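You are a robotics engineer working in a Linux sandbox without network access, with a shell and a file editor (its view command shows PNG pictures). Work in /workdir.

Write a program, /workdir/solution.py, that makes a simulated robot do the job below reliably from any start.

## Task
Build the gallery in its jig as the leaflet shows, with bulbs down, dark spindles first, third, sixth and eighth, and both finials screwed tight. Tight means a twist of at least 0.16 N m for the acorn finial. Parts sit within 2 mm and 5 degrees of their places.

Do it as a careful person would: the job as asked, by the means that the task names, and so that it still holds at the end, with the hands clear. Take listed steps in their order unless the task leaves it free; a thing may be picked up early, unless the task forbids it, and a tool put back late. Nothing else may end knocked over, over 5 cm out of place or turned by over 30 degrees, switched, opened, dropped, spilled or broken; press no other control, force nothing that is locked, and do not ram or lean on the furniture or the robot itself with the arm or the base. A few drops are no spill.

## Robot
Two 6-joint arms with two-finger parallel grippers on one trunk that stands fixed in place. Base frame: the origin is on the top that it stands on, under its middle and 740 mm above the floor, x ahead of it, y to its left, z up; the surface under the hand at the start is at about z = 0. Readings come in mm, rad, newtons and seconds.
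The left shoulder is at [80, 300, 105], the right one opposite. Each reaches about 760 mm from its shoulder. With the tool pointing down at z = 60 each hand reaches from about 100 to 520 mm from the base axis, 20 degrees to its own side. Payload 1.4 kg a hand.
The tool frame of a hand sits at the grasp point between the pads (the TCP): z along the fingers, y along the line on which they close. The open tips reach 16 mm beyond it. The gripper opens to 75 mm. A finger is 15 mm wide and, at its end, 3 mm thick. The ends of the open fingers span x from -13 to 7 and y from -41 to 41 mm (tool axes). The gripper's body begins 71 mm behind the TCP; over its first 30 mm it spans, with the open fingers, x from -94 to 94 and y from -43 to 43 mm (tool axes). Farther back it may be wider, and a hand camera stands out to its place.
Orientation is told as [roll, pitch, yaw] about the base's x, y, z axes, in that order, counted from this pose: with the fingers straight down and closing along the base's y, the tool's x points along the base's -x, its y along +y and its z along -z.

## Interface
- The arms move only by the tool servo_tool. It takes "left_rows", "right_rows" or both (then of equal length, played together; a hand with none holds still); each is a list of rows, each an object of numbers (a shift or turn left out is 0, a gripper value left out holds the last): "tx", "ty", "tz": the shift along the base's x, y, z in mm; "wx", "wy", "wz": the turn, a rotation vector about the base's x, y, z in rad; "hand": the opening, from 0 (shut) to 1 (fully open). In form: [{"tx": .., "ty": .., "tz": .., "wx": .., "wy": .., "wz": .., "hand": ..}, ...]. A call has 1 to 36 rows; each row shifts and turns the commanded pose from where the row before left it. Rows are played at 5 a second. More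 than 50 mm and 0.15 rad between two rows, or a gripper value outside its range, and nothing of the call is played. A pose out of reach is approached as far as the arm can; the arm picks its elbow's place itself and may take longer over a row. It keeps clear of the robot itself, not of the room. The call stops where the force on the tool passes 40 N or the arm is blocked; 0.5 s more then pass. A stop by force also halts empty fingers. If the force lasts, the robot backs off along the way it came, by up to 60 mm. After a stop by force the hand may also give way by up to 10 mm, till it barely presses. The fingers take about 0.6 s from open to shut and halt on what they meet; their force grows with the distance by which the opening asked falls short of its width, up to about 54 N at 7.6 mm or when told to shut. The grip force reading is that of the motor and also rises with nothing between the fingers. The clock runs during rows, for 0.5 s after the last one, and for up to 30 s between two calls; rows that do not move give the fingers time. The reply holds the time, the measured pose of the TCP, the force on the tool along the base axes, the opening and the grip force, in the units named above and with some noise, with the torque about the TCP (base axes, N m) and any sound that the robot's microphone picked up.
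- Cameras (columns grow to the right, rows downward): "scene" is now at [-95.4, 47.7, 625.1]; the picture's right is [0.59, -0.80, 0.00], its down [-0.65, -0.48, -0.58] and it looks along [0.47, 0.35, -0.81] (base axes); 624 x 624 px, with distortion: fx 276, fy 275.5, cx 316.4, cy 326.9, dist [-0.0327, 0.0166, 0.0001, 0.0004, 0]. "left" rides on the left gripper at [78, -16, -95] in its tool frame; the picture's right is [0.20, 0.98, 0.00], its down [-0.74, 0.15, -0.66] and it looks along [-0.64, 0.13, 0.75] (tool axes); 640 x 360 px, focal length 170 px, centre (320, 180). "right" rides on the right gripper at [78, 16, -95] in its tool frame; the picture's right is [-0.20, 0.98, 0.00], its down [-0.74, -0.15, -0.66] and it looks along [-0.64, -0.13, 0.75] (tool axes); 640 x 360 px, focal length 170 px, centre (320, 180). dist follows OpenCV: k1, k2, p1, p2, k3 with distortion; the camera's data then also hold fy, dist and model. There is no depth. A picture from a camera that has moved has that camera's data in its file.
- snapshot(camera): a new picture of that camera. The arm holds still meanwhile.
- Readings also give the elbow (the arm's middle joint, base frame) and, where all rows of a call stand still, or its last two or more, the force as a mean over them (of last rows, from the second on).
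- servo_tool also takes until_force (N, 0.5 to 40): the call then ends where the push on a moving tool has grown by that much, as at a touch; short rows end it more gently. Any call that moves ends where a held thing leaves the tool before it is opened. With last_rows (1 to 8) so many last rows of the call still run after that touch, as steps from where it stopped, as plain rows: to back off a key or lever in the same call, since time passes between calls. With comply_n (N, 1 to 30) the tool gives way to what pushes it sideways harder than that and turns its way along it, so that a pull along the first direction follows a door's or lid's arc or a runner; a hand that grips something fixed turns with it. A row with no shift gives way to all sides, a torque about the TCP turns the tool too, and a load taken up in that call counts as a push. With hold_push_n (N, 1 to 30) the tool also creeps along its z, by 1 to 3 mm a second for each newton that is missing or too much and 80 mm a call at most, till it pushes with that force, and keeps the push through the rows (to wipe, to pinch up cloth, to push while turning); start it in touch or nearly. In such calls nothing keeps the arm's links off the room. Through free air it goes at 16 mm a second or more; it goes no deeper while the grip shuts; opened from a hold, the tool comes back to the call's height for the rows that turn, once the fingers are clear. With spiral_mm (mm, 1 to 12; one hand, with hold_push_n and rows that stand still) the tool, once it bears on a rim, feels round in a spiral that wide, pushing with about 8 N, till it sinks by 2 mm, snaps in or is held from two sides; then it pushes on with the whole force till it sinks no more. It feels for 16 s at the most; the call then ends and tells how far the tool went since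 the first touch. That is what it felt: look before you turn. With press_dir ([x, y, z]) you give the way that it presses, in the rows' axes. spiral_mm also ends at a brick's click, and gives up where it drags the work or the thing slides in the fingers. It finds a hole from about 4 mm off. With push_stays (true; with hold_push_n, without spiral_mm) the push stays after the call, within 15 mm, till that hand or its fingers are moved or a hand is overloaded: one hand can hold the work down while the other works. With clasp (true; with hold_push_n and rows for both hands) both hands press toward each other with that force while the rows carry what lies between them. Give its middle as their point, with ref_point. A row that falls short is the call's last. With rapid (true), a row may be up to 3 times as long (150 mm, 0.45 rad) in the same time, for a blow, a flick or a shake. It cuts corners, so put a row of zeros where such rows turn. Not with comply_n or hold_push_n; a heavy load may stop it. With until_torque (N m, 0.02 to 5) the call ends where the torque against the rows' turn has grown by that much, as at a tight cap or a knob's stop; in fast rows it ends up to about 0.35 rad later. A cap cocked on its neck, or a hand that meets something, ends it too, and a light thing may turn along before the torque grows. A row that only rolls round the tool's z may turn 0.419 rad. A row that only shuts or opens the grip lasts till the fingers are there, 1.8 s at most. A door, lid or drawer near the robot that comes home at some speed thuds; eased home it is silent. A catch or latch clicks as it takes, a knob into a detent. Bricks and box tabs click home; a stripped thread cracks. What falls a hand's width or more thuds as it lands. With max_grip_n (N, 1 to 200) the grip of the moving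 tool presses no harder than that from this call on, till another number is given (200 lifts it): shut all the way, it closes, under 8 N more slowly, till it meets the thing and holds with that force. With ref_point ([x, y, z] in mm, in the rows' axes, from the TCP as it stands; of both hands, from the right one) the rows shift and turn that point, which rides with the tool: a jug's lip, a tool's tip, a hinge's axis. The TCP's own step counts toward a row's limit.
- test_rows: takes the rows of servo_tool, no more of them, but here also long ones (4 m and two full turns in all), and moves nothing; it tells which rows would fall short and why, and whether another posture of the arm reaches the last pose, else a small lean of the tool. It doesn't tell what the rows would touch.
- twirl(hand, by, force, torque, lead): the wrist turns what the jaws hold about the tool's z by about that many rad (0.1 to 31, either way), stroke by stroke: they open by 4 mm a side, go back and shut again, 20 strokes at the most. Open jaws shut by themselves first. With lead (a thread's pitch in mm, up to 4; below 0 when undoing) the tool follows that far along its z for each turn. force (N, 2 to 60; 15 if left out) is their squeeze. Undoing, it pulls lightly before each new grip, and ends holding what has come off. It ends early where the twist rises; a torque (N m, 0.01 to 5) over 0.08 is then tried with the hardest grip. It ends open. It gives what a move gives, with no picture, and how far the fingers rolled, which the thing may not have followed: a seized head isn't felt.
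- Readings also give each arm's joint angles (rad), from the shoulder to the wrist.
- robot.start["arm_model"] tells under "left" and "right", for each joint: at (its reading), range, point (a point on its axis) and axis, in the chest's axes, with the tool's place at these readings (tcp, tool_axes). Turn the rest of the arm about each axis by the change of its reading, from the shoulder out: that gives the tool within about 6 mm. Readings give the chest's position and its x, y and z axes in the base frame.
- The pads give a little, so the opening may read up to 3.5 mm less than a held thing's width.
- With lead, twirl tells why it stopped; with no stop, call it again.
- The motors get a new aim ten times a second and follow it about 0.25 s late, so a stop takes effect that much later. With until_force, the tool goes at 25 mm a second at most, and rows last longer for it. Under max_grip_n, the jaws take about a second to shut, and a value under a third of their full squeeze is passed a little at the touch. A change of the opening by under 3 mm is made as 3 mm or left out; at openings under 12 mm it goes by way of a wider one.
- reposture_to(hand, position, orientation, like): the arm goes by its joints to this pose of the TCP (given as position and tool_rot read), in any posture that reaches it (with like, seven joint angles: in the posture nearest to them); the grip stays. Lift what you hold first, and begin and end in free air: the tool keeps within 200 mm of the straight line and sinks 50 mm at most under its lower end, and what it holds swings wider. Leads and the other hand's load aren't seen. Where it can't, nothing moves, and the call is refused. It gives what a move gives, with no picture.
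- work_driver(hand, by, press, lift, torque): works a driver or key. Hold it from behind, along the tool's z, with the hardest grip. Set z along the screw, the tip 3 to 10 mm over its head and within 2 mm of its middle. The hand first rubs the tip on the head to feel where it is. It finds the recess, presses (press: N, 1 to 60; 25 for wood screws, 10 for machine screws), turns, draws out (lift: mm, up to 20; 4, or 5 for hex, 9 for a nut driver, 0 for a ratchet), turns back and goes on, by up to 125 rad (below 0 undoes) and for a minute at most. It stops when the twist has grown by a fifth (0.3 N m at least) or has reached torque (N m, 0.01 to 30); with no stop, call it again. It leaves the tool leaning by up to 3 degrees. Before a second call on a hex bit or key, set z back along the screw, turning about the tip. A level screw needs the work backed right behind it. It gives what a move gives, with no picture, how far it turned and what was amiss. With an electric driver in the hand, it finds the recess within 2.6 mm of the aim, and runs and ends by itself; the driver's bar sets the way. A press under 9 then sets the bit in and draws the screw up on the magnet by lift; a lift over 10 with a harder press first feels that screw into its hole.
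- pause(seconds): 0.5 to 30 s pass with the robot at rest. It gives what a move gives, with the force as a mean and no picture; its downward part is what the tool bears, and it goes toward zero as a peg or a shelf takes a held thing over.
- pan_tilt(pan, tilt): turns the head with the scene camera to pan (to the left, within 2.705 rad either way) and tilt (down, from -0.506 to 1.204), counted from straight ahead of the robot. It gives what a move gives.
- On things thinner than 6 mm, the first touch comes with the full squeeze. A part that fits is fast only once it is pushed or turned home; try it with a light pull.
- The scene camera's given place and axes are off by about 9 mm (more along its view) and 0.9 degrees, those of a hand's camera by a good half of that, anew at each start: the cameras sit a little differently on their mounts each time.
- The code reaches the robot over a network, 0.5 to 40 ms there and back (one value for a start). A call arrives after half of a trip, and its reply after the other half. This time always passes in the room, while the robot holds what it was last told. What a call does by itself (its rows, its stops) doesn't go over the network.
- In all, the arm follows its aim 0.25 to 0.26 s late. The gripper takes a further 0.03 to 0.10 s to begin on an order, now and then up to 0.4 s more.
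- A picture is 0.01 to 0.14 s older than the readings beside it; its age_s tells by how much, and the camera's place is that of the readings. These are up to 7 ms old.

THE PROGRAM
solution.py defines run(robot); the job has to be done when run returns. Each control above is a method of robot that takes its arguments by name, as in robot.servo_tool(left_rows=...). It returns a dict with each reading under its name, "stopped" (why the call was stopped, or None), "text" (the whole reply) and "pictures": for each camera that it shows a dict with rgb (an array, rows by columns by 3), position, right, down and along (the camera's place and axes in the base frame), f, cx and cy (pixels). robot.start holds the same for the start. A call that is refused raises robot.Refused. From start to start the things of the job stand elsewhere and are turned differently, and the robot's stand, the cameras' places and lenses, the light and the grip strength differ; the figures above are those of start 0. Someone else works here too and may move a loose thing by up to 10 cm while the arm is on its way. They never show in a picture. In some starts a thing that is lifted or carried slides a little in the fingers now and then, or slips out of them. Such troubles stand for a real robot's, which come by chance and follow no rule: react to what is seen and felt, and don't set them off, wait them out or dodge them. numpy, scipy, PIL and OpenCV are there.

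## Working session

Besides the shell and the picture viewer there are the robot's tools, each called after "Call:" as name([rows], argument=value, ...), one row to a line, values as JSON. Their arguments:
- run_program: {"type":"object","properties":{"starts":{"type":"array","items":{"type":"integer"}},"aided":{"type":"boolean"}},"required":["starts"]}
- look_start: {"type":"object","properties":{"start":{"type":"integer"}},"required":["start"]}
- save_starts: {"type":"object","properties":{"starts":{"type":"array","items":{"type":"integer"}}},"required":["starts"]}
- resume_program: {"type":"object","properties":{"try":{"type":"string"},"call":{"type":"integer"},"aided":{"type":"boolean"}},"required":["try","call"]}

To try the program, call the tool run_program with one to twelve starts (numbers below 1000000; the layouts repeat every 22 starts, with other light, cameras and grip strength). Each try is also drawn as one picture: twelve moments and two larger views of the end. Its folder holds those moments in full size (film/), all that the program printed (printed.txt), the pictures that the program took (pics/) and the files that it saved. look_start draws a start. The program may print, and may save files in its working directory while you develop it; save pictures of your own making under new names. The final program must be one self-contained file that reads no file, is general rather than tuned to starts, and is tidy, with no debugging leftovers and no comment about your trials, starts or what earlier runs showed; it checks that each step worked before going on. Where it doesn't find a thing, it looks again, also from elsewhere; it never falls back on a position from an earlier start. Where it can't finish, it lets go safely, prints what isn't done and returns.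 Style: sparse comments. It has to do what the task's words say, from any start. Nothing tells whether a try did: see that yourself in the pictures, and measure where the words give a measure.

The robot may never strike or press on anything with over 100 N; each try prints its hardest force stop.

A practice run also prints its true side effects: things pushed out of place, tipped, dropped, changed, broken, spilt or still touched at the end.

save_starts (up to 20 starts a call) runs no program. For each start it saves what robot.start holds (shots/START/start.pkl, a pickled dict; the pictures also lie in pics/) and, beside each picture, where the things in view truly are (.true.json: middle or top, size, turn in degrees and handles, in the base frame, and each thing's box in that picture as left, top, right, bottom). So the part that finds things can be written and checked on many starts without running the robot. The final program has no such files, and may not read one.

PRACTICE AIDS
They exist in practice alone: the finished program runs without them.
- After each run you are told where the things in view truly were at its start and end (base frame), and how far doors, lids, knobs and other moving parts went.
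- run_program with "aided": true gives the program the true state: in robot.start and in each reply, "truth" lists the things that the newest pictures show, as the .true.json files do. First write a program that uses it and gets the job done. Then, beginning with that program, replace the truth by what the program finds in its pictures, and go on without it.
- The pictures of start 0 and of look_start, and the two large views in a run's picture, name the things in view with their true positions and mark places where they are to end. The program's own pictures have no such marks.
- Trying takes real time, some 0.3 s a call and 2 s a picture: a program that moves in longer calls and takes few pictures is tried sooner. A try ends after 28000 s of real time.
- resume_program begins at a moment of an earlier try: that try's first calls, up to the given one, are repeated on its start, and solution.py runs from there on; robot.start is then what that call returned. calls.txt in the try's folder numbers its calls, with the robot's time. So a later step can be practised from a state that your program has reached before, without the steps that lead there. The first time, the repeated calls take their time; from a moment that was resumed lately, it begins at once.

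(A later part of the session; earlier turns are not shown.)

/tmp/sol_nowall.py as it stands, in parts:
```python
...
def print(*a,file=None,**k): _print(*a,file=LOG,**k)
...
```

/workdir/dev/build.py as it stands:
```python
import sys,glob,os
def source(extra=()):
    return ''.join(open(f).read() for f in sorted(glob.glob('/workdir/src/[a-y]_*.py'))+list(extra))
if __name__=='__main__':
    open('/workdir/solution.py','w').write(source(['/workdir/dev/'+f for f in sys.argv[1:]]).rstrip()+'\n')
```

Call:
run_program(starts=[499,500,501,502,503,504,505,506,507,508,509])

```text
start 499: the program ran to its end; ended at 2044 s after 1425 calls; force stops 2, the hardest at 54 N; side effects: none; picture: runs/048_start499/film.png
truly, at the start (base frame, mm): gallery jig middle [235.0, 330.0, 18.0], turned -90.0 degrees; gallery foot rail middle [235.0, 550.0, 62.0], turned 0.0 degrees; gallery top rail middle [235.0, 625.0, 17.0], turned 0.0 degrees; end post middle [108.0, 757.0, 39.0], turned -57.0 degrees; end post middle [255.0, 779.0, 39.0], turned 115.0 degrees; dark spindle middle [135.0, 90.0, 51.0], turned -90.0 degrees; dark spindle middle [190.0, 90.0, 51.0], turned -90.0 degrees; dark spindle middle [245.0, 90.0, 51.0], turned -90.0 degrees; dark spindle middle [300.0, 90.0, 51.0], turned -90.0 degrees; pale spindle middle [135.0, 15.0, 51.0], turned -90.0 degrees; pale spindle middle [190.0, 15.0, 51.0], turned -90.0 degrees; pale spindle middle [245.0, 15.0, 51.0], turned -90.0 degrees; pale spindle middle [300.0, 15.0, 51.0], turned -90.0 degrees; acorn finial middle [321.0, 753.0, 25.0], turned 107.0 degrees; acorn finial middle [351.0, 672.0, 25.0], turned -36.0 degrees; gallery leaflet middle [522.0, 406.0, 133.0], turned -93.0 degrees
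truly, at the end (base frame, mm): gallery jig middle [237.0, 330.0, 18.0], turned -89.0 degrees; gallery foot rail middle [247.0, 330.0, 82.0], turned 91.0 degrees; gallery top rail middle [235.0, 625.0, 17.0], turned 0.0 degrees; end post middle [246.0, 457.0, 79.0], turned -89.0 degrees; end post middle [178.0, 197.0, 42.0], turned -100.0 degrees; dark spindle middle [418.0, 421.0, 8.0], turned 168.0 degrees; dark spindle middle [388.0, 395.0, 8.0], turned 178.0 degrees; dark spindle middle [301.0, 310.0, 34.0], turned 89.0 degrees; dark spindle middle [194.0, 95.0, 29.0], turned 34.0 degrees; pale spindle middle [101.0, 412.0, 8.0], turned -1.0 degrees; pale spindle middle [353.0, 138.0, 17.0], turned -124.0 degrees; pale spindle middle [400.0, 464.0, 8.0], turned 34.0 degrees; pale spindle middle [265.0, 132.0, 22.0], turned -179.0 degrees; acorn finial middle [351.0, 672.0, 25.0], turned -36.0 degrees; left gallery parts board middle [235.0, 645.0, 5.0], turned -90.0 degrees; gallery leaflet middle [522.0, 406.0, 133.0], turned -93.0 degrees
truly, parts that move: vice jaw slides from 0 (shut) to 80 (open) mm: -0 at the start, -0 to -0 on the way, -0 at the end
Trying again: the spindle is held badly.
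Trying again: the arm was stopped on its way.
Trying again: the fingers have missed the spindle.
Trying again: the spindle is held badly.
Trying again: the fingers have missed the spindle.
Trying again: the jig had been moved.
Trying again: the jig had been moved.
Trying again: the spindle is not where it was.
Trying again: the arm was stopped on its way.
Trying again: the jig had been moved.
Trying again: the fingers have missed the spindle.
Giving up: the spindle does not get into its place.
Not done: spindle 1, spindle 2, spindle 3, spindle 4, spindle 5, spindle 6, end post 2, top rail, finial 1, finial 2.

start 500: the program ran to its end; ended at 1303 s after 947 calls; force stops 0; side effects: none; picture: runs/048_start500/film.png
truly, at the start (base frame, mm): gallery jig middle [235.0, 330.0, 18.0], turned -90.0 degrees; gallery foot rail middle [235.0, 550.0, 62.0], turned 0.0 degrees; gallery top rail middle [235.0, 625.0, 17.0], turned 0.0 degrees; end post middle [144.0, 730.0, 39.0], turned 103.0 degrees; end post middle [268.0, 759.0, 39.0], turned 178.0 degrees; dark spindle middle [138.0, 88.0, 51.0], turned -91.0 degrees; dark spindle middle [193.0, 87.0, 51.0], turned -91.0 degrees; dark spindle middle [248.0, 86.0, 51.0], turned -91.0 degrees; dark spindle middle [303.0, 85.0, 51.0], turned -91.0 degrees; pale spindle middle [137.0, 13.0, 51.0], turned -91.0 degrees; pale spindle middle [192.0, 12.0, 51.0], turned -91.0 degrees; pale spindle middle [247.0, 11.0, 51.0], turned -91.0 degrees; pale spindle middle [302.0, 10.0, 51.0], turned -91.0 degrees; acorn finial middle [414.0, 761.0, 20.0], turned -112.0 degrees; acorn finial middle [342.0, 682.0, 25.0], turned 50.0 degrees; gallery leaflet middle [531.0, 260.0, 133.0], turned -90.0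 degrees
truly, at the end (base frame, mm): gallery jig middle [235.0, 330.0, 18.0], turned -90.0 degrees; gallery foot rail middle [235.0, 330.0, 79.0], turned 90.0 degrees; gallery top rail middle [235.0, 330.0, 114.0], turned 90.0 degrees; end post middle [235.0, 457.0, 76.0], turned 96.0 degrees; end post middle [235.0, 203.0, 76.0], turned 52.0 degrees; dark spindle middle [235.0, 428.0, 76.0], turned 61.0 degrees; dark spindle middle [235.0, 372.0, 76.0], turned -29.0 degrees; dark spindle middle [235.0, 288.0, 76.0], turned -44.0 degrees; dark spindle middle [235.0, 232.0, 76.0], turned -59.0 degrees; pale spindle middle [235.0, 400.0, 76.0], turned 45.0 degrees; pale spindle middle [235.0, 344.0, 76.0], turned -15.0 degrees; pale spindle middle [235.0, 316.0, 76.0], turned -45.0 degrees; pale spindle middle [235.0, 260.0, 76.0], turned -45.0 degrees; acorn finial middle [235.0, 203.0, 138.0], turned 48.0 degrees; acorn finial middle [235.0, 457.0, 138.0], turned -101.0 degrees; left gallery parts board middle [235.0, 645.0, 5.0], turned -90.0 degrees
truly, parts that move: vice jaw slides from 0 (shut) to 80 (open) mm: -0 at the start, -0 to -0 on the way, -0 at the end
The gallery is built.

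start 501: the program ran to its end; ended at 1302 s after 915 calls; force stops 0; side effects: none; picture: runs/048_start501/film.png
truly, at the start (base frame, mm): gallery jig middle [404.0, 97.0, 18.0], turned -1.0 degrees; gallery foot rail middle [353.0, 299.0, 62.0], turned 1.0 degrees; gallery top rail middle [417.0, 538.0, 17.0], turned -172.0 degrees; end post middle [210.0, 523.0, 39.0], turned -174.0 degrees; end post middle [417.0, 373.0, 39.0], turned 31.0 degrees; dark spindle middle [284.0, -167.0, 51.0], turned -87.0 degrees; dark spindle middle [339.0, -164.0, 51.0], turned -87.0 degrees; dark spindle middle [394.0, -162.0, 51.0], turned -87.0 degrees; dark spindle middle [449.0, -159.0, 51.0], turned -87.0 degrees; pale spindle middle [288.0, -242.0, 51.0], turned -87.0 degrees; pale spindle middle [343.0, -239.0, 51.0], turned -87.0 degrees; pale spindle middle [398.0, -237.0, 51.0], turned -87.0 degrees; pale spindle middle [453.0, -234.0, 51.0], turned -87.0 degrees; acorn finial middle [463.0, 355.0, 25.0], turned 93.0 degrees; acorn finial middle [496.0, 425.0, 25.0], turned 160.0 degrees; right gallery parts board middle [388.0, -237.0, 11.0], turned -87.0 degrees
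truly, at the end (base frame, mm): gallery jig middle [404.0, 97.0, 18.0], turned -1.0 degrees; gallery foot rail middle [404.0, 97.0, 79.0], turned -1.0 degrees; gallery top rail middle [404.0, 97.0, 114.0], turned 179.0 degrees; end post middle [278.0, 100.0, 76.0], turned 119.0 degrees; end post middle [531.0, 94.0, 76.0], turned 34.0 degrees; dark spindle middle [502.0, 95.0, 76.0], turned -61.0 degrees; dark spindle middle [446.0, 96.0, 76.0], turned -62.0 degrees; dark spindle middle [362.0, 98.0, 76.0], turned -61.0 degrees; pale spindle middle [474.0, 96.0, 76.0], turned -48.0 degrees; pale spindle middle [418.0, 97.0, 76.0], turned -60.0 degrees; pale spindle middle [390.0, 97.0, 76.0], turned -61.0 degrees; acorn finial middle [531.0, 95.0, 138.0], turned -103.0 degrees; acorn finial middle [277.0, 99.0, 138.0], turned -54.0 degrees; left gallery parts board middle [352.0, 394.0, 5.0], turned -89.0 degrees
The gallery is built.

start 502: the program ran to its end; ended at 1268 s after 881 calls; force stops 0; side effects: none; picture: runs/048_start502/film.png
truly, at the start (base frame, mm): gallery jig middle [235.0, 330.0, 18.0], turned -90.0 degrees; gallery foot rail middle [235.0, 550.0, 62.0], turned 0.0 degrees; gallery top rail middle [282.0, 747.0, 17.0], turned -91.0 degrees; end post middle [117.0, 659.0, 39.0], turned 43.0 degrees; end post middle [432.0, 603.0, 11.0], turned 84.0 degrees; dark spindle middle [130.0, 75.0, 51.0], turned -87.0 degrees; dark spindle middle [185.0, 78.0, 51.0], turned -87.0 degrees; dark spindle middle [240.0, 81.0, 51.0], turned -87.0 degrees; dark spindle middle [295.0, 84.0, 51.0], turned -87.0 degrees; pale spindle middle [134.0, 0.0, 51.0], turned -87.0 degrees; pale spindle middle [189.0, 3.0, 51.0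], turned -87.0 degrees; pale spindle middle [244.0, 6.0, 51.0], turned -87.0 degrees; pale spindle middle [299.0, 9.0, 51.0], turned -87.0 degrees; acorn finial middle [370.0, 713.0, 25.0], turned 120.0 degrees; acorn finial middle [359.0, 771.0, 25.0], turned 45.0 degrees; gallery leaflet middle [522.0, 330.0, 133.0], turned -90.0 degrees
truly, at the end (base frame, mm): gallery jig middle [235.0, 330.0, 18.0], turned -90.0 degrees; gallery foot rail middle [235.0, 330.0, 79.0], turned 90.0 degrees; gallery top rail middle [235.0, 330.0, 114.0], turned -90.0 degrees; end post middle [235.0, 457.0, 76.0], turned 38.0 degrees; end post middle [235.0, 203.0, 76.0], turned 62.0 degrees; dark spindle middle [235.0, 428.0, 76.0], turned 75.0 degrees; dark spindle middle [235.0, 372.0, 76.0], turned -31.0 degrees; dark spindle middle [235.0, 288.0, 76.0], turned -35.0 degrees; dark spindle middle [235.0, 232.0, 76.0], turned -64.0 degrees; pale spindle middle [235.0, 400.0, 76.0], turned 75.0 degrees; pale spindle middle [235.0, 344.0, 76.0], turned -12.0 degrees; pale spindle middle [235.0, 316.0, 76.0], turned -14.0 degrees; pale spindle middle [235.0, 260.0, 76.0], turned -74.0 degrees; acorn finial middle [235.0, 457.0, 138.0], turned -31.0 degrees; acorn finial middle [235.0, 203.0, 138.0], turned 161.0 degrees; left gallery parts board middle [235.0, 645.0, 5.0], turned -90.0 degrees
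truly, parts that move: vice jaw slides from 0 (shut) to 80 (open) mm: -0 at the start, -0 to -0 on the way, -0 at the end
The gallery is built.

start 503: the program ran to its end; ended at 1209 s after 829 calls; force stops 0; side effects: none; picture: runs/048_start503/film.png
truly, at the start (base frame, mm): gallery jig middle [235.0, 330.0, 18.0], turned -90.0 degrees; gallery foot rail middle [235.0, 550.0, 62.0], turned 0.0 degrees; gallery top rail middle [235.0, 625.0, 17.0], turned 0.0 degrees; end post middle [139.0, 788.0, 39.0], turned -108.0 degrees; end post middle [478.0, 666.0, 30.0], turned -27.0 degrees; dark spindle middle [135.0, 90.0, 51.0], turned -90.0 degrees; dark spindle middle [190.0, 90.0, 51.0], turned -90.0 degrees; dark spindle middle [245.0, 90.0, 51.0], turned -90.0 degrees; dark spindle middle [300.0, 90.0, 51.0], turned -90.0 degrees; pale spindle middle [135.0, 15.0, 51.0], turned -90.0 degrees; pale spindle middle [190.0, 15.0, 51.0], turned -90.0 degrees; pale spindle middle [245.0, 15.0, 51.0], turned -90.0 degrees; pale spindle middle [300.0, 15.0, 51.0], turned -90.0 degrees; acorn finial middle [352.0, 691.0, 25.0], turned -177.0 degrees; acorn finial middle [381.0, 745.0, 25.0], turned 27.0 degrees; gallery leaflet middle [517.0, 387.0, 133.0], turned -91.0 degrees
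truly, at the end (base frame, mm): gallery jig middle [235.0, 330.0, 18.0], turned -90.0 degrees; gallery foot rail middle [235.0, 330.0, 79.0], turned 90.0 degrees; gallery top rail middle [235.0, 330.0, 114.0], turned 90.0 degrees; end post middle [235.0, 457.0, 76.0], turned -129.0 degrees; end post middle [235.0, 203.0, 76.0], turned -125.0 degrees; dark spindle middle [235.0, 428.0, 76.0], turned 73.0 degrees; dark spindle middle [235.0, 372.0, 76.0], turned -15.0 degrees; dark spindle middle [235.0, 288.0, 76.0], turned -45.0 degrees; dark spindle middle [235.0, 232.0, 76.0], turned -46.0 degrees; pale spindle middle [235.0, 400.0, 76.0], turned 74.0 degrees; pale spindle middle [235.0, 344.0, 76.0], turned -32.0 degrees; pale spindle middle [235.0, 316.0, 76.0], turned -28.0 degrees; pale spindle middle [235.0, 260.0, 76.0], turned -45.0 degrees; acorn finial middle [235.0, 457.0, 138.0], turned 27.0 degrees; acorn finial middle [235.0, 203.0, 138.0], turned 164.0 degrees; left gallery parts board middle [235.0, 645.0, 5.0], turned -90.0 degrees
truly, parts that move: vice jaw slides from 0 (shut) to 80 (open) mm: -0 at the start, -0 to -0 on the way, -0 at the end
The gallery is built.

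start 504: the program ran to its end; ended at 1299 s after 891 calls; force stops 0; side effects: none; picture: runs/048_start504/film.png
truly, at the start (base frame, mm): gallery jig middle [235.0, 330.0, 18.0], turned -90.0 degrees; gallery foot rail middle [235.0, 550.0, 62.0], turned 0.0 degrees; gallery top rail middle [235.0, 625.0, 17.0], turned 0.0 degrees; end post middle [24.0, 743.0, 30.0], turned -114.0 degrees; end post middle [271.0, 775.0, 39.0], turned 160.0 degrees; dark spindle middle [130.0, 79.0, 51.0], turned -88.0 degrees; dark spindle middle [185.0, 81.0, 51.0], turned -88.0 degrees; dark spindle middle [240.0, 82.0, 51.0], turned -88.0 degrees; dark spindle middle [295.0, 84.0, 51.0], turned -88.0 degrees; pale spindle middle [132.0, 4.0, 51.0], turned -88.0 degrees; pale spindle middle [187.0, 6.0, 51.0], turned -88.0 degrees; pale spindle middle [242.0, 7.0, 51.0], turned -88.0 degrees; pale spindle middle [297.0, 9.0, 51.0], turned -88.0 degrees; acorn finial middle [391.0, 812.0, 14.0], turned 0.0 degrees; acorn finial middle [392.0, 724.0, 25.0], turned -143.0 degrees; gallery leaflet middle [524.0, 251.0, 133.0], turned -91.0 degrees
truly, at the end (base frame, mm): gallery jig middle [235.0, 330.0, 18.0], turned -90.0 degrees; gallery foot rail middle [235.0, 330.0, 79.0], turned 90.0 degrees; gallery top rail middle [235.0, 330.0, 114.0], turned 90.0 degrees; end post middle [235.0, 457.0, 76.0], turned -129.0 degrees; end post middle [234.0, 203.0, 76.0], turned 46.0 degrees; dark spindle middle [235.0, 428.0, 76.0], turned 74.0 degrees; dark spindle middle [235.0, 372.0, 76.0], turned -31.0 degrees; dark spindle middle [235.0, 288.0, 76.0], turned -30.0 degrees; dark spindle middle [235.0, 232.0, 76.0], turned -47.0 degrees;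 pale spindle middle [235.0, 400.0, 76.0], turned 60.0 degrees; pale spindle middle [235.0, 344.0, 76.0], turned -15.0 degrees; pale spindle middle [235.0, 316.0, 76.0], turned -30.0 degrees; pale spindle middle [235.0, 260.0, 76.0], turned -28.0 degrees; acorn finial middle [235.0, 203.0, 138.0], turned -118.0 degrees; acorn finial middle [235.0, 457.0, 138.0], turned 47.0 degrees; left gallery parts board middle [235.0, 645.0, 5.0], turned -90.0 degrees
truly, parts that move: vice jaw slides from 0 (shut) to 80 (open) mm: -0 at the start, -0 to -0 on the way, -0 at the end
The gallery is built.

start 505: the program ran to its end; ended at 1185 s after 831 calls; force stops 0; side effects: none; picture: runs/048_start505/film.png
truly, at the start (base frame, mm): gallery jig middle [335.0, 330.0, 18.0], turned -90.0 degrees; gallery foot rail middle [335.0, 550.0, 62.0], turned 0.0 degrees; gallery top rail middle [335.0, 625.0, 17.0], turned 0.0 degrees; end post middle [203.0, 697.0, 39.0], turned 126.0 degrees; end post middle [355.0, 776.0, 39.0], turned 34.0 degrees; dark spindle middle [234.0, 89.0, 51.0], turned -91.0 degrees; dark spindle middle [289.0, 88.0, 51.0], turned -91.0 degrees; dark spindle middle [344.0, 88.0, 51.0], turned -91.0 degrees; dark spindle middle [399.0, 87.0, 51.0], turned -91.0 degrees; pale spindle middle [234.0, 14.0, 51.0], turned -91.0 degrees; pale spindle middle [289.0, 13.0, 51.0], turned -91.0 degrees; pale spindle middle [344.0, 13.0, 51.0], turned -91.0 degrees; pale spindle middle [399.0, 12.0, 51.0], turned -91.0 degrees; acorn finial middle [411.0, 686.0, 25.0], turned -107.0 degrees; acorn finial middle [452.0, 782.0, 25.0], turned -101.0 degrees; gallery leaflet middle [625.0, 342.0, 133.0], turned -88.0 degrees
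truly, at the end (base frame, mm): gallery jig middle [335.0, 330.0, 18.0], turned -90.0 degrees; gallery foot rail middle [335.0, 330.0, 79.0], turned 90.0 degrees; gallery top rail middle [335.0, 330.0, 114.0], turned 90.0 degrees; end post middle [336.0, 457.0, 76.0], turned 132.0 degrees; end post middle [334.0, 202.0, 76.0], turned -98.0 degrees; dark spindle middle [335.0, 427.0, 76.0], turned 44.0 degrees; dark spindle middle [335.0, 371.0, 76.0], turned -29.0 degrees; dark spindle middle [335.0, 288.0, 76.0], turned -61.0 degrees; dark spindle middle [335.0, 232.0, 76.0], turned -59.0 degrees; pale spindle middle [335.0, 399.0, 76.0], turned -15.0 degrees; pale spindle middle [335.0, 344.0, 76.0], turned -47.0 degrees; pale spindle middle [335.0, 316.0, 76.0], turned -47.0 degrees; pale spindle middle [335.0, 260.0, 76.0], turned -44.0 degrees; acorn finial middle [335.0, 457.0, 138.0], turned 86.0 degrees; acorn finial middle [334.0, 203.0, 138.0], turned 46.0 degrees; left gallery parts board middle [335.0, 645.0, 5.0], turned -90.0 degrees
truly, parts that move: vice jaw slides from 0 (shut) to 80 (open) mm: -0 at the start, -0 to -0 on the way, -0 at the end; vice screw bar turns from 0 (shut) to 200 (open) degrees: -0 at the start, -0 to -0 on the way, -0 at the end
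The gallery is built.

start 506: the program ran to its end; ended at 1300 s after 918 calls; force stops 0; side effects: none; picture: runs/048_start506/film.png
truly, at the start (base frame, mm): gallery jig middle [235.0, 330.0, 18.0], turned -90.0 degrees; gallery foot rail middle [235.0, 550.0, 62.0], turned 0.0 degrees; gallery top rail middle [301.0, 618.0, 17.0], turned -172.0 degrees; end post middle [130.0, 781.0, 39.0], turned 89.0 degrees; end post middle [185.0, 735.0, 39.0], turned -179.0 degrees; dark spindle middle [130.0, 80.0, 51.0], turned -89.0 degrees; dark spindle middle [185.0, 81.0, 51.0], turned -89.0 degrees; dark spindle middle [240.0, 82.0, 51.0], turned -89.0 degrees; dark spindle middle [295.0, 83.0, 51.0], turned -89.0 degrees; pale spindle middle [132.0, 5.0, 51.0], turned -89.0 degrees; pale spindle middle [187.0, 6.0, 51.0], turned -89.0 degrees; pale spindle middle [242.0, 7.0, 51.0], turned -89.0 degrees; pale spindle middle [297.0, 8.0, 51.0], turned -89.0 degrees; acorn finial middle [353.0, 769.0, 25.0], turned 81.0 degrees; acorn finial middle [428.0, 757.0, 14.0], turned 68.0 degrees; gallery leaflet middle [525.0, 330.0, 133.0], turned -90.0 degrees
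truly, at the end (base frame, mm): gallery jig middle [235.0, 330.0, 18.0], turned -90.0 degrees; gallery foot rail middle [235.0, 330.0, 79.0], turned 90.0 degrees; gallery top rail middle [235.0, 331.0, 114.0], turned -90.0 degrees; end post middle [235.0, 203.0, 76.0], turned -35.0 degrees; end post middle [236.0, 457.0, 76.0], turned 171.0 degrees; dark spindle middle [235.0, 428.0, 76.0], turned 82.0 degrees; dark spindle middle [235.0, 372.0, 76.0], turned 64.0 degrees; dark spindle middle [235.0, 288.0, 76.0], turned -44.0 degrees; dark spindle middle [235.0, 232.0, 76.0], turned -61.0 degrees; pale spindle middle [235.0, 400.0, 76.0], turned 74.0 degrees; pale spindle middle [235.0, 344.0, 76.0], turned -27.0 degrees; pale spindle middle [235.0, 316.0, 76.0], turned -29.0 degrees; pale spindle middle [235.0, 260.0, 76.0], turned -41.0 degrees; acorn finial middle [235.0, 457.0, 138.0], turned -76.0 degrees; acorn finial middle [235.0, 203.0, 138.0], turned 68.0 degrees; left gallery parts board middle [235.0, 645.0, 5.0], turned -90.0 degrees
truly, parts that move: vice jaw slides from 0 (shut) to 80 (open) mm: -0 at the start, -0 to -0 on the way, -0 at the end
Trying again: the top rail has slipped out of the fingers.
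Trying again: the finial is not where it was.
The gallery is built.

start 507: the program ran to its end; ended at 1240 s after 816 calls; force stops 0; side effects: none; picture: runs/048_start507/film.png
truly, at the start (base frame, mm): gallery jig middle [335.0, 330.0, 18.0], turned -90.0 degrees; gallery foot rail middle [335.0, 550.0, 62.0], turned 0.0 degrees; gallery top rail middle [294.0, 627.0, 17.0], turned 4.0 degrees; end post middle [279.0, 749.0, 39.0], turned -148.0 degrees; end post middle [346.0, 820.0, 11.0], turned 1.0 degrees; dark spindle middle [235.0, 90.0, 51.0], turned -90.0 degrees; dark spindle middle [290.0, 90.0, 51.0], turned -90.0 degrees; dark spindle middle [345.0, 90.0, 51.0], turned -90.0 degrees; dark spindle middle [400.0, 90.0, 51.0], turned -90.0 degrees; pale spindle middle [235.0, 15.0, 51.0], turned -90.0 degrees; pale spindle middle [290.0, 15.0, 51.0], turned -90.0 degrees; pale spindle middle [345.0, 15.0, 51.0], turned -90.0 degrees; pale spindle middle [400.0, 15.0, 51.0], turned -90.0 degrees; acorn finial middle [381.0, 683.0, 25.0], turned 93.0 degrees; acorn finial middle [483.0, 766.0, 25.0], turned 1.0 degrees; gallery leaflet middle [625.0, 330.0, 133.0], turned -90.0 degrees
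truly, at the end (base frame, mm): gallery jig middle [335.0, 330.0, 18.0], turned -90.0 degrees; gallery foot rail middle [335.0, 330.0, 79.0], turned 90.0 degrees; gallery top rail middle [334.0, 330.0, 114.0], turned 90.0 degrees; end post middle [335.0, 457.0, 76.0], turned -139.0 degrees; end post middle [334.0, 203.0, 76.0], turned -111.0 degrees; dark spindle middle [335.0, 428.0, 76.0], turned 46.0 degrees; dark spindle middle [335.0, 372.0, 76.0], turned -45.0 degrees; dark spindle middle [335.0, 288.0, 76.0], turned -60.0 degrees; dark spindle middle [335.0, 232.0, 76.0], turned -59.0 degrees; pale spindle middle [335.0, 400.0, 76.0], turned 60.0 degrees; pale spindle middle [335.0, 344.0, 76.0], turned -45.0 degrees; pale spindle middle [335.0, 316.0, 76.0], turned -45.0 degrees; pale spindle middle [335.0, 260.0, 76.0], turned -45.0 degrees; acorn finial middle [335.0, 457.0, 138.0], turned -74.0 degrees; acorn finial middle [335.0, 203.0, 138.0], turned 152.0 degrees; left gallery parts board middle [335.0, 645.0, 5.0], turned -90.0 degrees
truly, parts that move: vice jaw slides from 0 (shut) to 80 (open) mm: -0 at the start, -0 to -0 on the way, -0 at the end; vice screw bar turns from 0 (shut) to 200 (open) degrees: -0 at the start, -0 to -0 on the way, -0 at the end
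The gallery is built.

start 508: the program ran to its end; ended at 1345 s after 953 calls; force stops 0; side effects: none; picture: runs/048_start508/film.png
truly, at the start (base frame, mm): gallery jig middle [389.0, 101.0, 18.0], turned 169.0 degrees; gallery foot rail middle [385.0, 300.0, 62.0], turned 0.0 degrees; gallery top rail middle [385.0, 375.0, 17.0], turned 0.0 degrees; end post middle [176.0, 456.0, 30.0], turned -148.0 degrees; end post middle [310.0, 575.0, 11.0], turned -171.0 degrees; dark spindle middle [276.0, -150.0, 51.0], turned -90.0 degrees; dark spindle middle [331.0, -150.0, 51.0], turned -90.0 degrees; dark spindle middle [386.0, -151.0, 51.0], turned -90.0 degrees; dark spindle middle [441.0, -151.0, 51.0], turned -90.0 degrees; pale spindle middle [275.0, -225.0, 51.0], turned -90.0 degrees; pale spindle middle [330.0, -225.0, 51.0], turned -90.0 degrees; pale spindle middle [385.0, -226.0, 51.0], turned -90.0 degrees; pale spindle middle [440.0, -226.0, 51.0], turned -90.0 degrees; acorn finial middle [584.0, 519.0, 12.0], turned -111.0 degrees; right gallery parts board middle [375.0, -226.0, 11.0], turned -90.0 degrees; left gallery parts board middle [385.0, 395.0, 5.0], turned -90.0 degrees
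truly, at the end (base frame, mm): gallery jig middle [389.0, 101.0, 18.0], turned 169.0 degrees; gallery foot rail middle [389.0, 101.0, 79.0], turned -11.0 degrees; gallery top rail middle [389.0, 101.0, 114.0], turned -11.0 degrees; end post middle [513.0, 76.0, 76.0], turned 120.0 degrees; end post middle [264.0, 126.0, 76.0], turned -19.0 degrees; dark spindle middle [485.0, 82.0, 76.0], turned -57.0 degrees; dark spindle middle [430.0, 93.0, 76.0], turned -54.0 degrees; dark spindle middle [348.0, 109.0, 76.0], turned -72.0 degrees; dark spindle middle [293.0, 120.0, 76.0], turned -144.0 degrees; pale spindle middle [458.0, 87.0, 76.0], turned -45.0 degrees; pale spindle middle [403.0, 98.0, 76.0], turned -72.0 degrees; pale spindle middle [375.0, 104.0, 76.0], turned -71.0 degrees; pale spindle middle [320.0, 115.0, 76.0], turned -85.0 degrees; acorn finial middle [264.0, 126.0, 138.0], turned 31.0 degrees; acorn finial middle [513.0, 76.0, 138.0], turned 152.0 degrees; left gallery parts board middle [385.0, 395.0, 5.0], turned -90.0 degrees
The gallery is built.

start 509: the program ran to its end; ended at 1160 s after 805 calls; force stops 0; side effects: none; picture: runs/048_start509/film.png
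truly, at the start (base frame, mm): gallery jig middle [235.0, 330.0, 18.0], turned -90.0 degrees; gallery foot rail middle [235.0, 550.0, 62.0], turned 0.0 degrees; gallery top rail middle [235.0, 625.0, 17.0], turned 0.0 degrees; end post middle [106.0, 746.0, 39.0], turned -26.0 degrees; end post middle [205.0, 762.0, 39.0], turned -96.0 degrees; dark spindle middle [148.0, 89.0, 51.0], turned -90.0 degrees; dark spindle middle [203.0, 88.0, 51.0], turned -90.0 degrees; dark spindle middle [258.0, 88.0, 51.0], turned -90.0 degrees; dark spindle middle [313.0, 88.0, 51.0], turned -90.0 degrees; pale spindle middle [147.0, 14.0, 51.0], turned -90.0 degrees; pale spindle middle [202.0, 13.0, 51.0], turned -90.0 degrees; pale spindle middle [257.0, 13.0, 51.0], turned -90.0 degrees; pale spindle middle [312.0, 13.0, 51.0], turned -90.0 degrees; acorn finial middle [349.0, 750.0, 25.0], turned -46.0 degrees; acorn finial middle [388.0, 677.0, 25.0], turned 133.0 degrees; gallery leaflet middle [525.0, 330.0, 133.0], turned -90.0 degrees
truly, at the end (base frame, mm): gallery jig middle [235.0, 330.0, 18.0], turned -90.0 degrees; gallery foot rail middle [235.0, 331.0, 79.0], turned 90.0 degrees; gallery top rail middle [235.0, 331.0, 114.0], turned 90.0 degrees; end post middle [235.0, 457.0, 76.0], turned -51.0 degrees; end post middle [234.0, 204.0, 76.0], turned 131.0 degrees; dark spindle middle [235.0, 429.0, 76.0], turned 59.0 degrees; dark spindle middle [235.0, 373.0, 76.0], turned -45.0 degrees; dark spindle middle [235.0, 289.0, 76.0], turned -56.0 degrees; dark spindle middle [235.0, 233.0, 76.0], turned -58.0 degrees; pale spindle middle [235.0, 401.0, 76.0], turned 75.0 degrees; pale spindle middle [235.0, 345.0, 76.0], turned -30.0 degrees; pale spindle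 middle [235.0, 317.0, 76.0], turned -44.0 degrees; pale spindle middle [234.0, 261.0, 76.0], turned -42.0 degrees; acorn finial middle [235.0, 204.0, 138.0], turned 82.0 degrees; acorn finial middle [235.0, 458.0, 138.0], turned -25.0 degrees; left gallery parts board middle [235.0, 645.0, 5.0], turned -90.0 degrees
truly, parts that move: vice jaw slides from 0 (shut) to 80 (open) mm: -0 at the start, -0 to -0 on the way, -0 at the end
The gallery is built.
```

View /workdir/runs/048_start499/film.png

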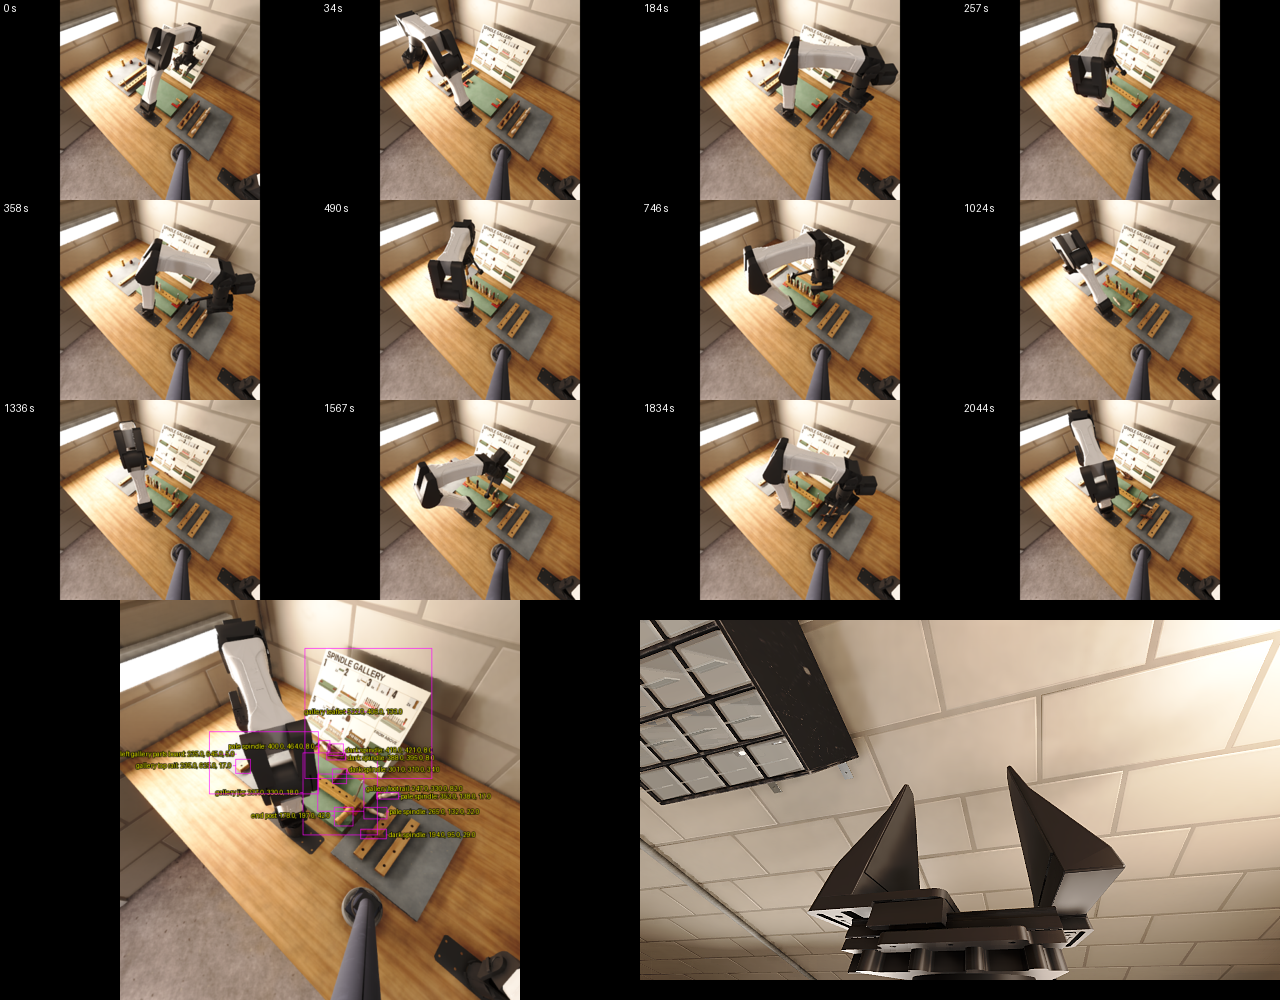

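```bash
cd /workdir && ls runs/048_start499 runs/048_start499/film && ls runs/048_start499/pics | wc -l && head -c 1500 runs/048_start499/calls.txt; grep -n -i "stop\|thud\|sound" runs/048_start499/calls.txt | head -30; cat dev/replay.py | head -80
```

```text
runs/048_start499:
calls.txt
film
film.png
pics
printed.txt
solution.py

runs/048_start499/film:
00_0s.png
01_34s.png
02_184s.png
03_257s.png
04_358s.png
05_490s.png
06_746s.png
07_1024s.png
08_1336s.png
09_1567s.png
10_1834s.png
11_2044s.png
744
1 1.2 s servo_tool
2 2.3 s servo_tool
3 5.1 s servo_tool
4 6.7 s servo_tool
5 6.7 s snapshot
6 10.1 s servo_tool
7 10.1 s snapshot
8 14.3 s servo_tool
9 14.3 s snapshot
10 18.5 s servo_tool
11 18.5 s snapshot
12 21.7 s servo_tool
13 21.7 s snapshot
14 23.9 s servo_tool
15 23.9 s snapshot
16 27.4 s servo_tool
17 27.4 s snapshot
18 29.4 s servo_tool
19 29.4 s snapshot
20 31.4 s servo_tool
21 31.4 s snapshot
22 34.0 s servo_tool
23 34.0 s snapshot
24 34.0 s snapshot
25 66.6 s servo_tool
26 66.6 s snapshot
27 69.0 s servo_tool
28 69.0 s snapshot
29 71.5 s servo_tool
30 71.5 s snapshot
31 94.9 s servo_tool
32 94.9 s snapshot
33 97.5 s servo_tool
34 97.5 s snapshot
35 100.1 s servo_tool
36 100.1 s snapshot
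37 128.8 s servo_tool
38 128.8 s snapshot
39 131.5 s servo_tool
40 131.5 s snapshot
41 134.1 s servo_tool
42 134.1 s snapshot
43 160.8 s servo_tool
44 160.8 s snapshot
45 163.5 s servo_tool
46 163.5 s snapshot
47 166.1 s servo_tool
48 166.1 s snapshot
49 184.3 s servo_tool
50 184.3 s snapshot
51 187.0 s servo_tool
52 187.0 s snapshot
53 189.6 s servo_tool
54 189.6 s snapshot
55 194.0 s servo_tool
56 194.1 s snapshot
57 195.9 s servo_tool
58 197.1 s servo_tool
59 197.1 s snapshot
60 198.5 s servo_tool
61 198.5 s snapshot
62 199.5 s servo_tool
63 201.3 s servo_tool
64 202.4 s servo_tool
65 203.6 s servo_tool
66 206.9 s servo_tool
67 208.2 s servo_tool
68 208.2 s snapshot
69 209.6 s servo_tool
70 209.6 s snapshot
71 210.5 s servo_tool
72 211.3 s servo_tool
73 212.4 s servo_tool
74 2import sys,json,glob,os; sys.path.insert(0,'/workdir/dev'); os.makedirs('/tmp/rp',exist_ok=True)
import build; _cwd=os.getcwd(); os.chdir('/tmp/rp'); exec(build.source(['/workdir/dev/devlib.py','/workdir/dev/exp_base.py'])); os.chdir(_cwd)
print=_print
from PIL import Image
class NoRobot:
    start={}; Refused=Exception
def load(path): return restore(NoRobot(),path)
def picture(run,n,name='left'):
    p=f'/workdir/runs/{run}/pics/{n:03d}_{name}'; d=json.load(open(p+'.json')); d['rgb']=np.array(Image.open(p+'.png').convert('RGB')); return d
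def widen(J):
    w=J.world
    for a in J.arms:
        if len(a.errors)==36:
            e=a.index.stop; w.cov=np.insert(np.insert(w.cov,[e]*6,0,0),[e]*6,0,1); a.errors=np.r_[a.errors,np.zeros(6)]
            for o in w.owners:
                if o.index.start>=e: o.index=slice(o.index.start+6,o.index.stop+6)
            a.index=slice(a.index.start,e+6)
def state(run,k):
    u=Up(open(f'/workdir/runs/{run}/st{k:03d}.pk','rb')); u.spy=Spy(NoRobot()); n,(J,png,f,c,T,arm,st)=u.load()
    widen(J)
    v=View(dict(rgb=cv2.imdecode(png,1),f=f,cx=c[0]+.35,cy=c[1]+.35,position=T[:3,3],right=T[:3,0],down=T[:3,1],along=T[:3,2]),arm)
    return J,v
def mocked(J):
    exec(open('/workdir/dev/mock.py').read().split("if __name__")[0],globals()); mockify(); m=Mock(0)
    for a in J.arms: m.T[a.name]=a.sent; m.w[a.name]=a.width; a.read(m.reply())
    J.robot._r=m; globals()['save']=lambda *a:None; return m
def explain():
    global route
    _r=route
    def route(arm,room,goal,widths,load):
        r=_r(arm,room,goal,widths,load)
        if r is None:
            for nm,q in (('start',joints(arm.sent,arm.side)),('goal',goal)):
                for lift in (0,25,30,35,40):
                    q=raised(q,arm.side,lift) if lift else q; T=arm.true(q)[0]; _,p,ax=chain(q,arm.side)
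                    print(nm,q,T[:3,3],np.array([room.hand_clearance(T,arm.side,max(widths),50),room.clearance(*arm_balls(p,ax,arm.side),50),elbow_room(T,p,arm.side),room.clearance(carry(T,load[0]),0,50) if load else 0]))
            raise SystemExit
        return r
```

```bash
cd /workdir && ls runs/048_start499/pics | head -5; cat runs/048_start499/pics/100_left.json; python - <<'E'
import re
L=[l.split() for l in open('/workdir/runs/048_start499/calls.txt')]
k=0
for l in L:
    if l[3]=='snapshot':
        k+=1
        if 600<float(l[1])<1100: print(k,l[0],l[1],end=' | ')
E
cat dev/mont.py; cat runs/048_start499/printed.txt
```

```text
000_left.json
000_left.png
000_right.json
000_right.png
000_scene.json
{"position": [78.0, 188.2, 181.4], "right": [0.7486, 0.6606, -0.0573], "down": [0.393, -0.3724, 0.8407], "along": [0.534, -0.6519, -0.5384], "f": 170.2, "cx": 320.0, "cy": 180.0, "age_s": 0.115}97 449 604.9 | 98 453 609.5 | 99 455 612.0 | 100 462 618.3 | 101 468 624.2 | 102 476 631.8 | 103 486 640.8 | 104 496 650.0 | 105 513 666.9 | 106 522 674.7 | 107 532 683.6 | 108 541 691.4 | 109 550 699.7 | 110 559 707.6 | 111 568 715.6 | 112 577 723.5 | 113 593 739.8 | 114 596 743.6 | 115 598 746.0 | 116 600 749.0 | 117 603 752.7 | 118 606 756.4 | 119 608 758.8 | 120 610 761.8 | 121 612 764.3 | 122 614 767.5 | 123 616 769.8 | 124 618 772.3 | 125 620 775.6 | 126 622 777.9 | 127 624 780.4 | 128 626 783.7 | 129 628 785.9 | 130 630 788.3 | 131 632 791.5 | 132 634 793.7 | 133 636 796.1 | 134 638 799.4 | 135 640 801.4 | 136 642 803.8 | 137 644 807.0 | 138 646 809.0 | 139 648 811.3 | 140 650 814.5 | 141 652 816.6 | 142 654 818.9 | 143 656 822.0 | 144 658 824.0 | 145 660 826.7 | 146 662 830.8 | 147 665 835.5 | 148 669 839.8 | 149 673 843.9 | 150 677 847.9 | 151 680 856.9 | 152 682 859.0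 | 153 684 861.1 | 154 687 872.4 | 155 690 874.7 | 156 699 886.0 | 157 703 891.8 | 158 705 895.6 | 159 720 914.0 | 160 724 918.3 | 161 726 919.8 | 162 735 927.1 | 163 740 932.3 | 164 744 936.6 | 165 746 937.9 | 166 753 949.0 | 167 755 951.2 | 168 765 960.9 | 169 768 964.8 | 170 770 966.8 | 171 772 969.9 | 172 774 972.9 | 173 776 975.2 | 174 778 977.4 | 175 780 980.1 | 176 782 981.5 | 177 784 983.8 | 178 786 985.1 | 179 788 993.2 | 180 790 995.5 | 181 793 999.1 | 182 797 1014.0 | 183 799 1015.4 | 184 807 1025.5 | 185 813 1031.3 | 186 816 1038.2 | 187 818 1040.6 | 188 820 1042.7 | 189 822 1045.3 | 190 824 1054.8 | 191 826 1057.1 | 192 828 1059.5 | 193 831 1071.8 | 194 834 1073.7 | 195 843 1087.2 | 196 845 1088.7 | 197 853 1095.1 | import sys
from PIL import Image, ImageDraw
def mont(files,out,cols=2,scale=1.0,rot=True,crop=None):
    ims=[]
    for f in files:
        im=Image.open(f).convert('RGB')
        if crop: im=im.crop(crop)
        if rot and 'scene' not in f: im=im.rotate(180)
        im=im.resize((int(im.width*scale),int(im.height*scale)),Image.BICUBIC)
        ImageDraw.Draw(im).text((3,3),f.split('/')[-1],fill=(255,0,255))
        ims.append(im)
    w=max(i.width for i in ims);h=max(i.height for i in ims)
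    W=Image.new('RGB',(w*cols,h*((len(ims)+cols-1)//cols)))
    for i,im in enumerate(ims): W.paste(im,((i%cols)*w,(i//cols)*h))
    W.save(out)
if __name__=='__main__':
    import argparse
    p=argparse.ArgumentParser(); p.add_argument('files',nargs='+'); p.add_argument('-o',default='/tmp/m.png'); p.add_argument('-c',type=int,default=2); p.add_argument('-s',type=float,default=1); p.add_argument('-n',action='store_true'); p.add_argument('--crop',default=None)
    a=p.parse_args(); mont(a.files,a.o,a.c,a.s,not a.n,tuple(map(int,a.crop.split(','))) if a.crop else None)
Trying again: the spindle is held badly.
Trying again: the arm was stopped on its way.
Trying again: the fingers have missed the spindle.
Trying again: the spindle is held badly.
Trying again: the fingers have missed the spindle.
Trying again: the jig had been moved.
Trying again: the jig had been moved.
Trying again: the spindle is not where it was.
Trying again: the arm was stopped on its way.
Trying again: the jig had been moved.
Trying again: the fingers have missed the spindle.
Giving up: the spindle does not get into its place.
Not done: spindle 1, spindle 2, spindle 3, spindle 4, spindle 5, spindle 6, end post 2, top rail, finial 1, finial 2.
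```

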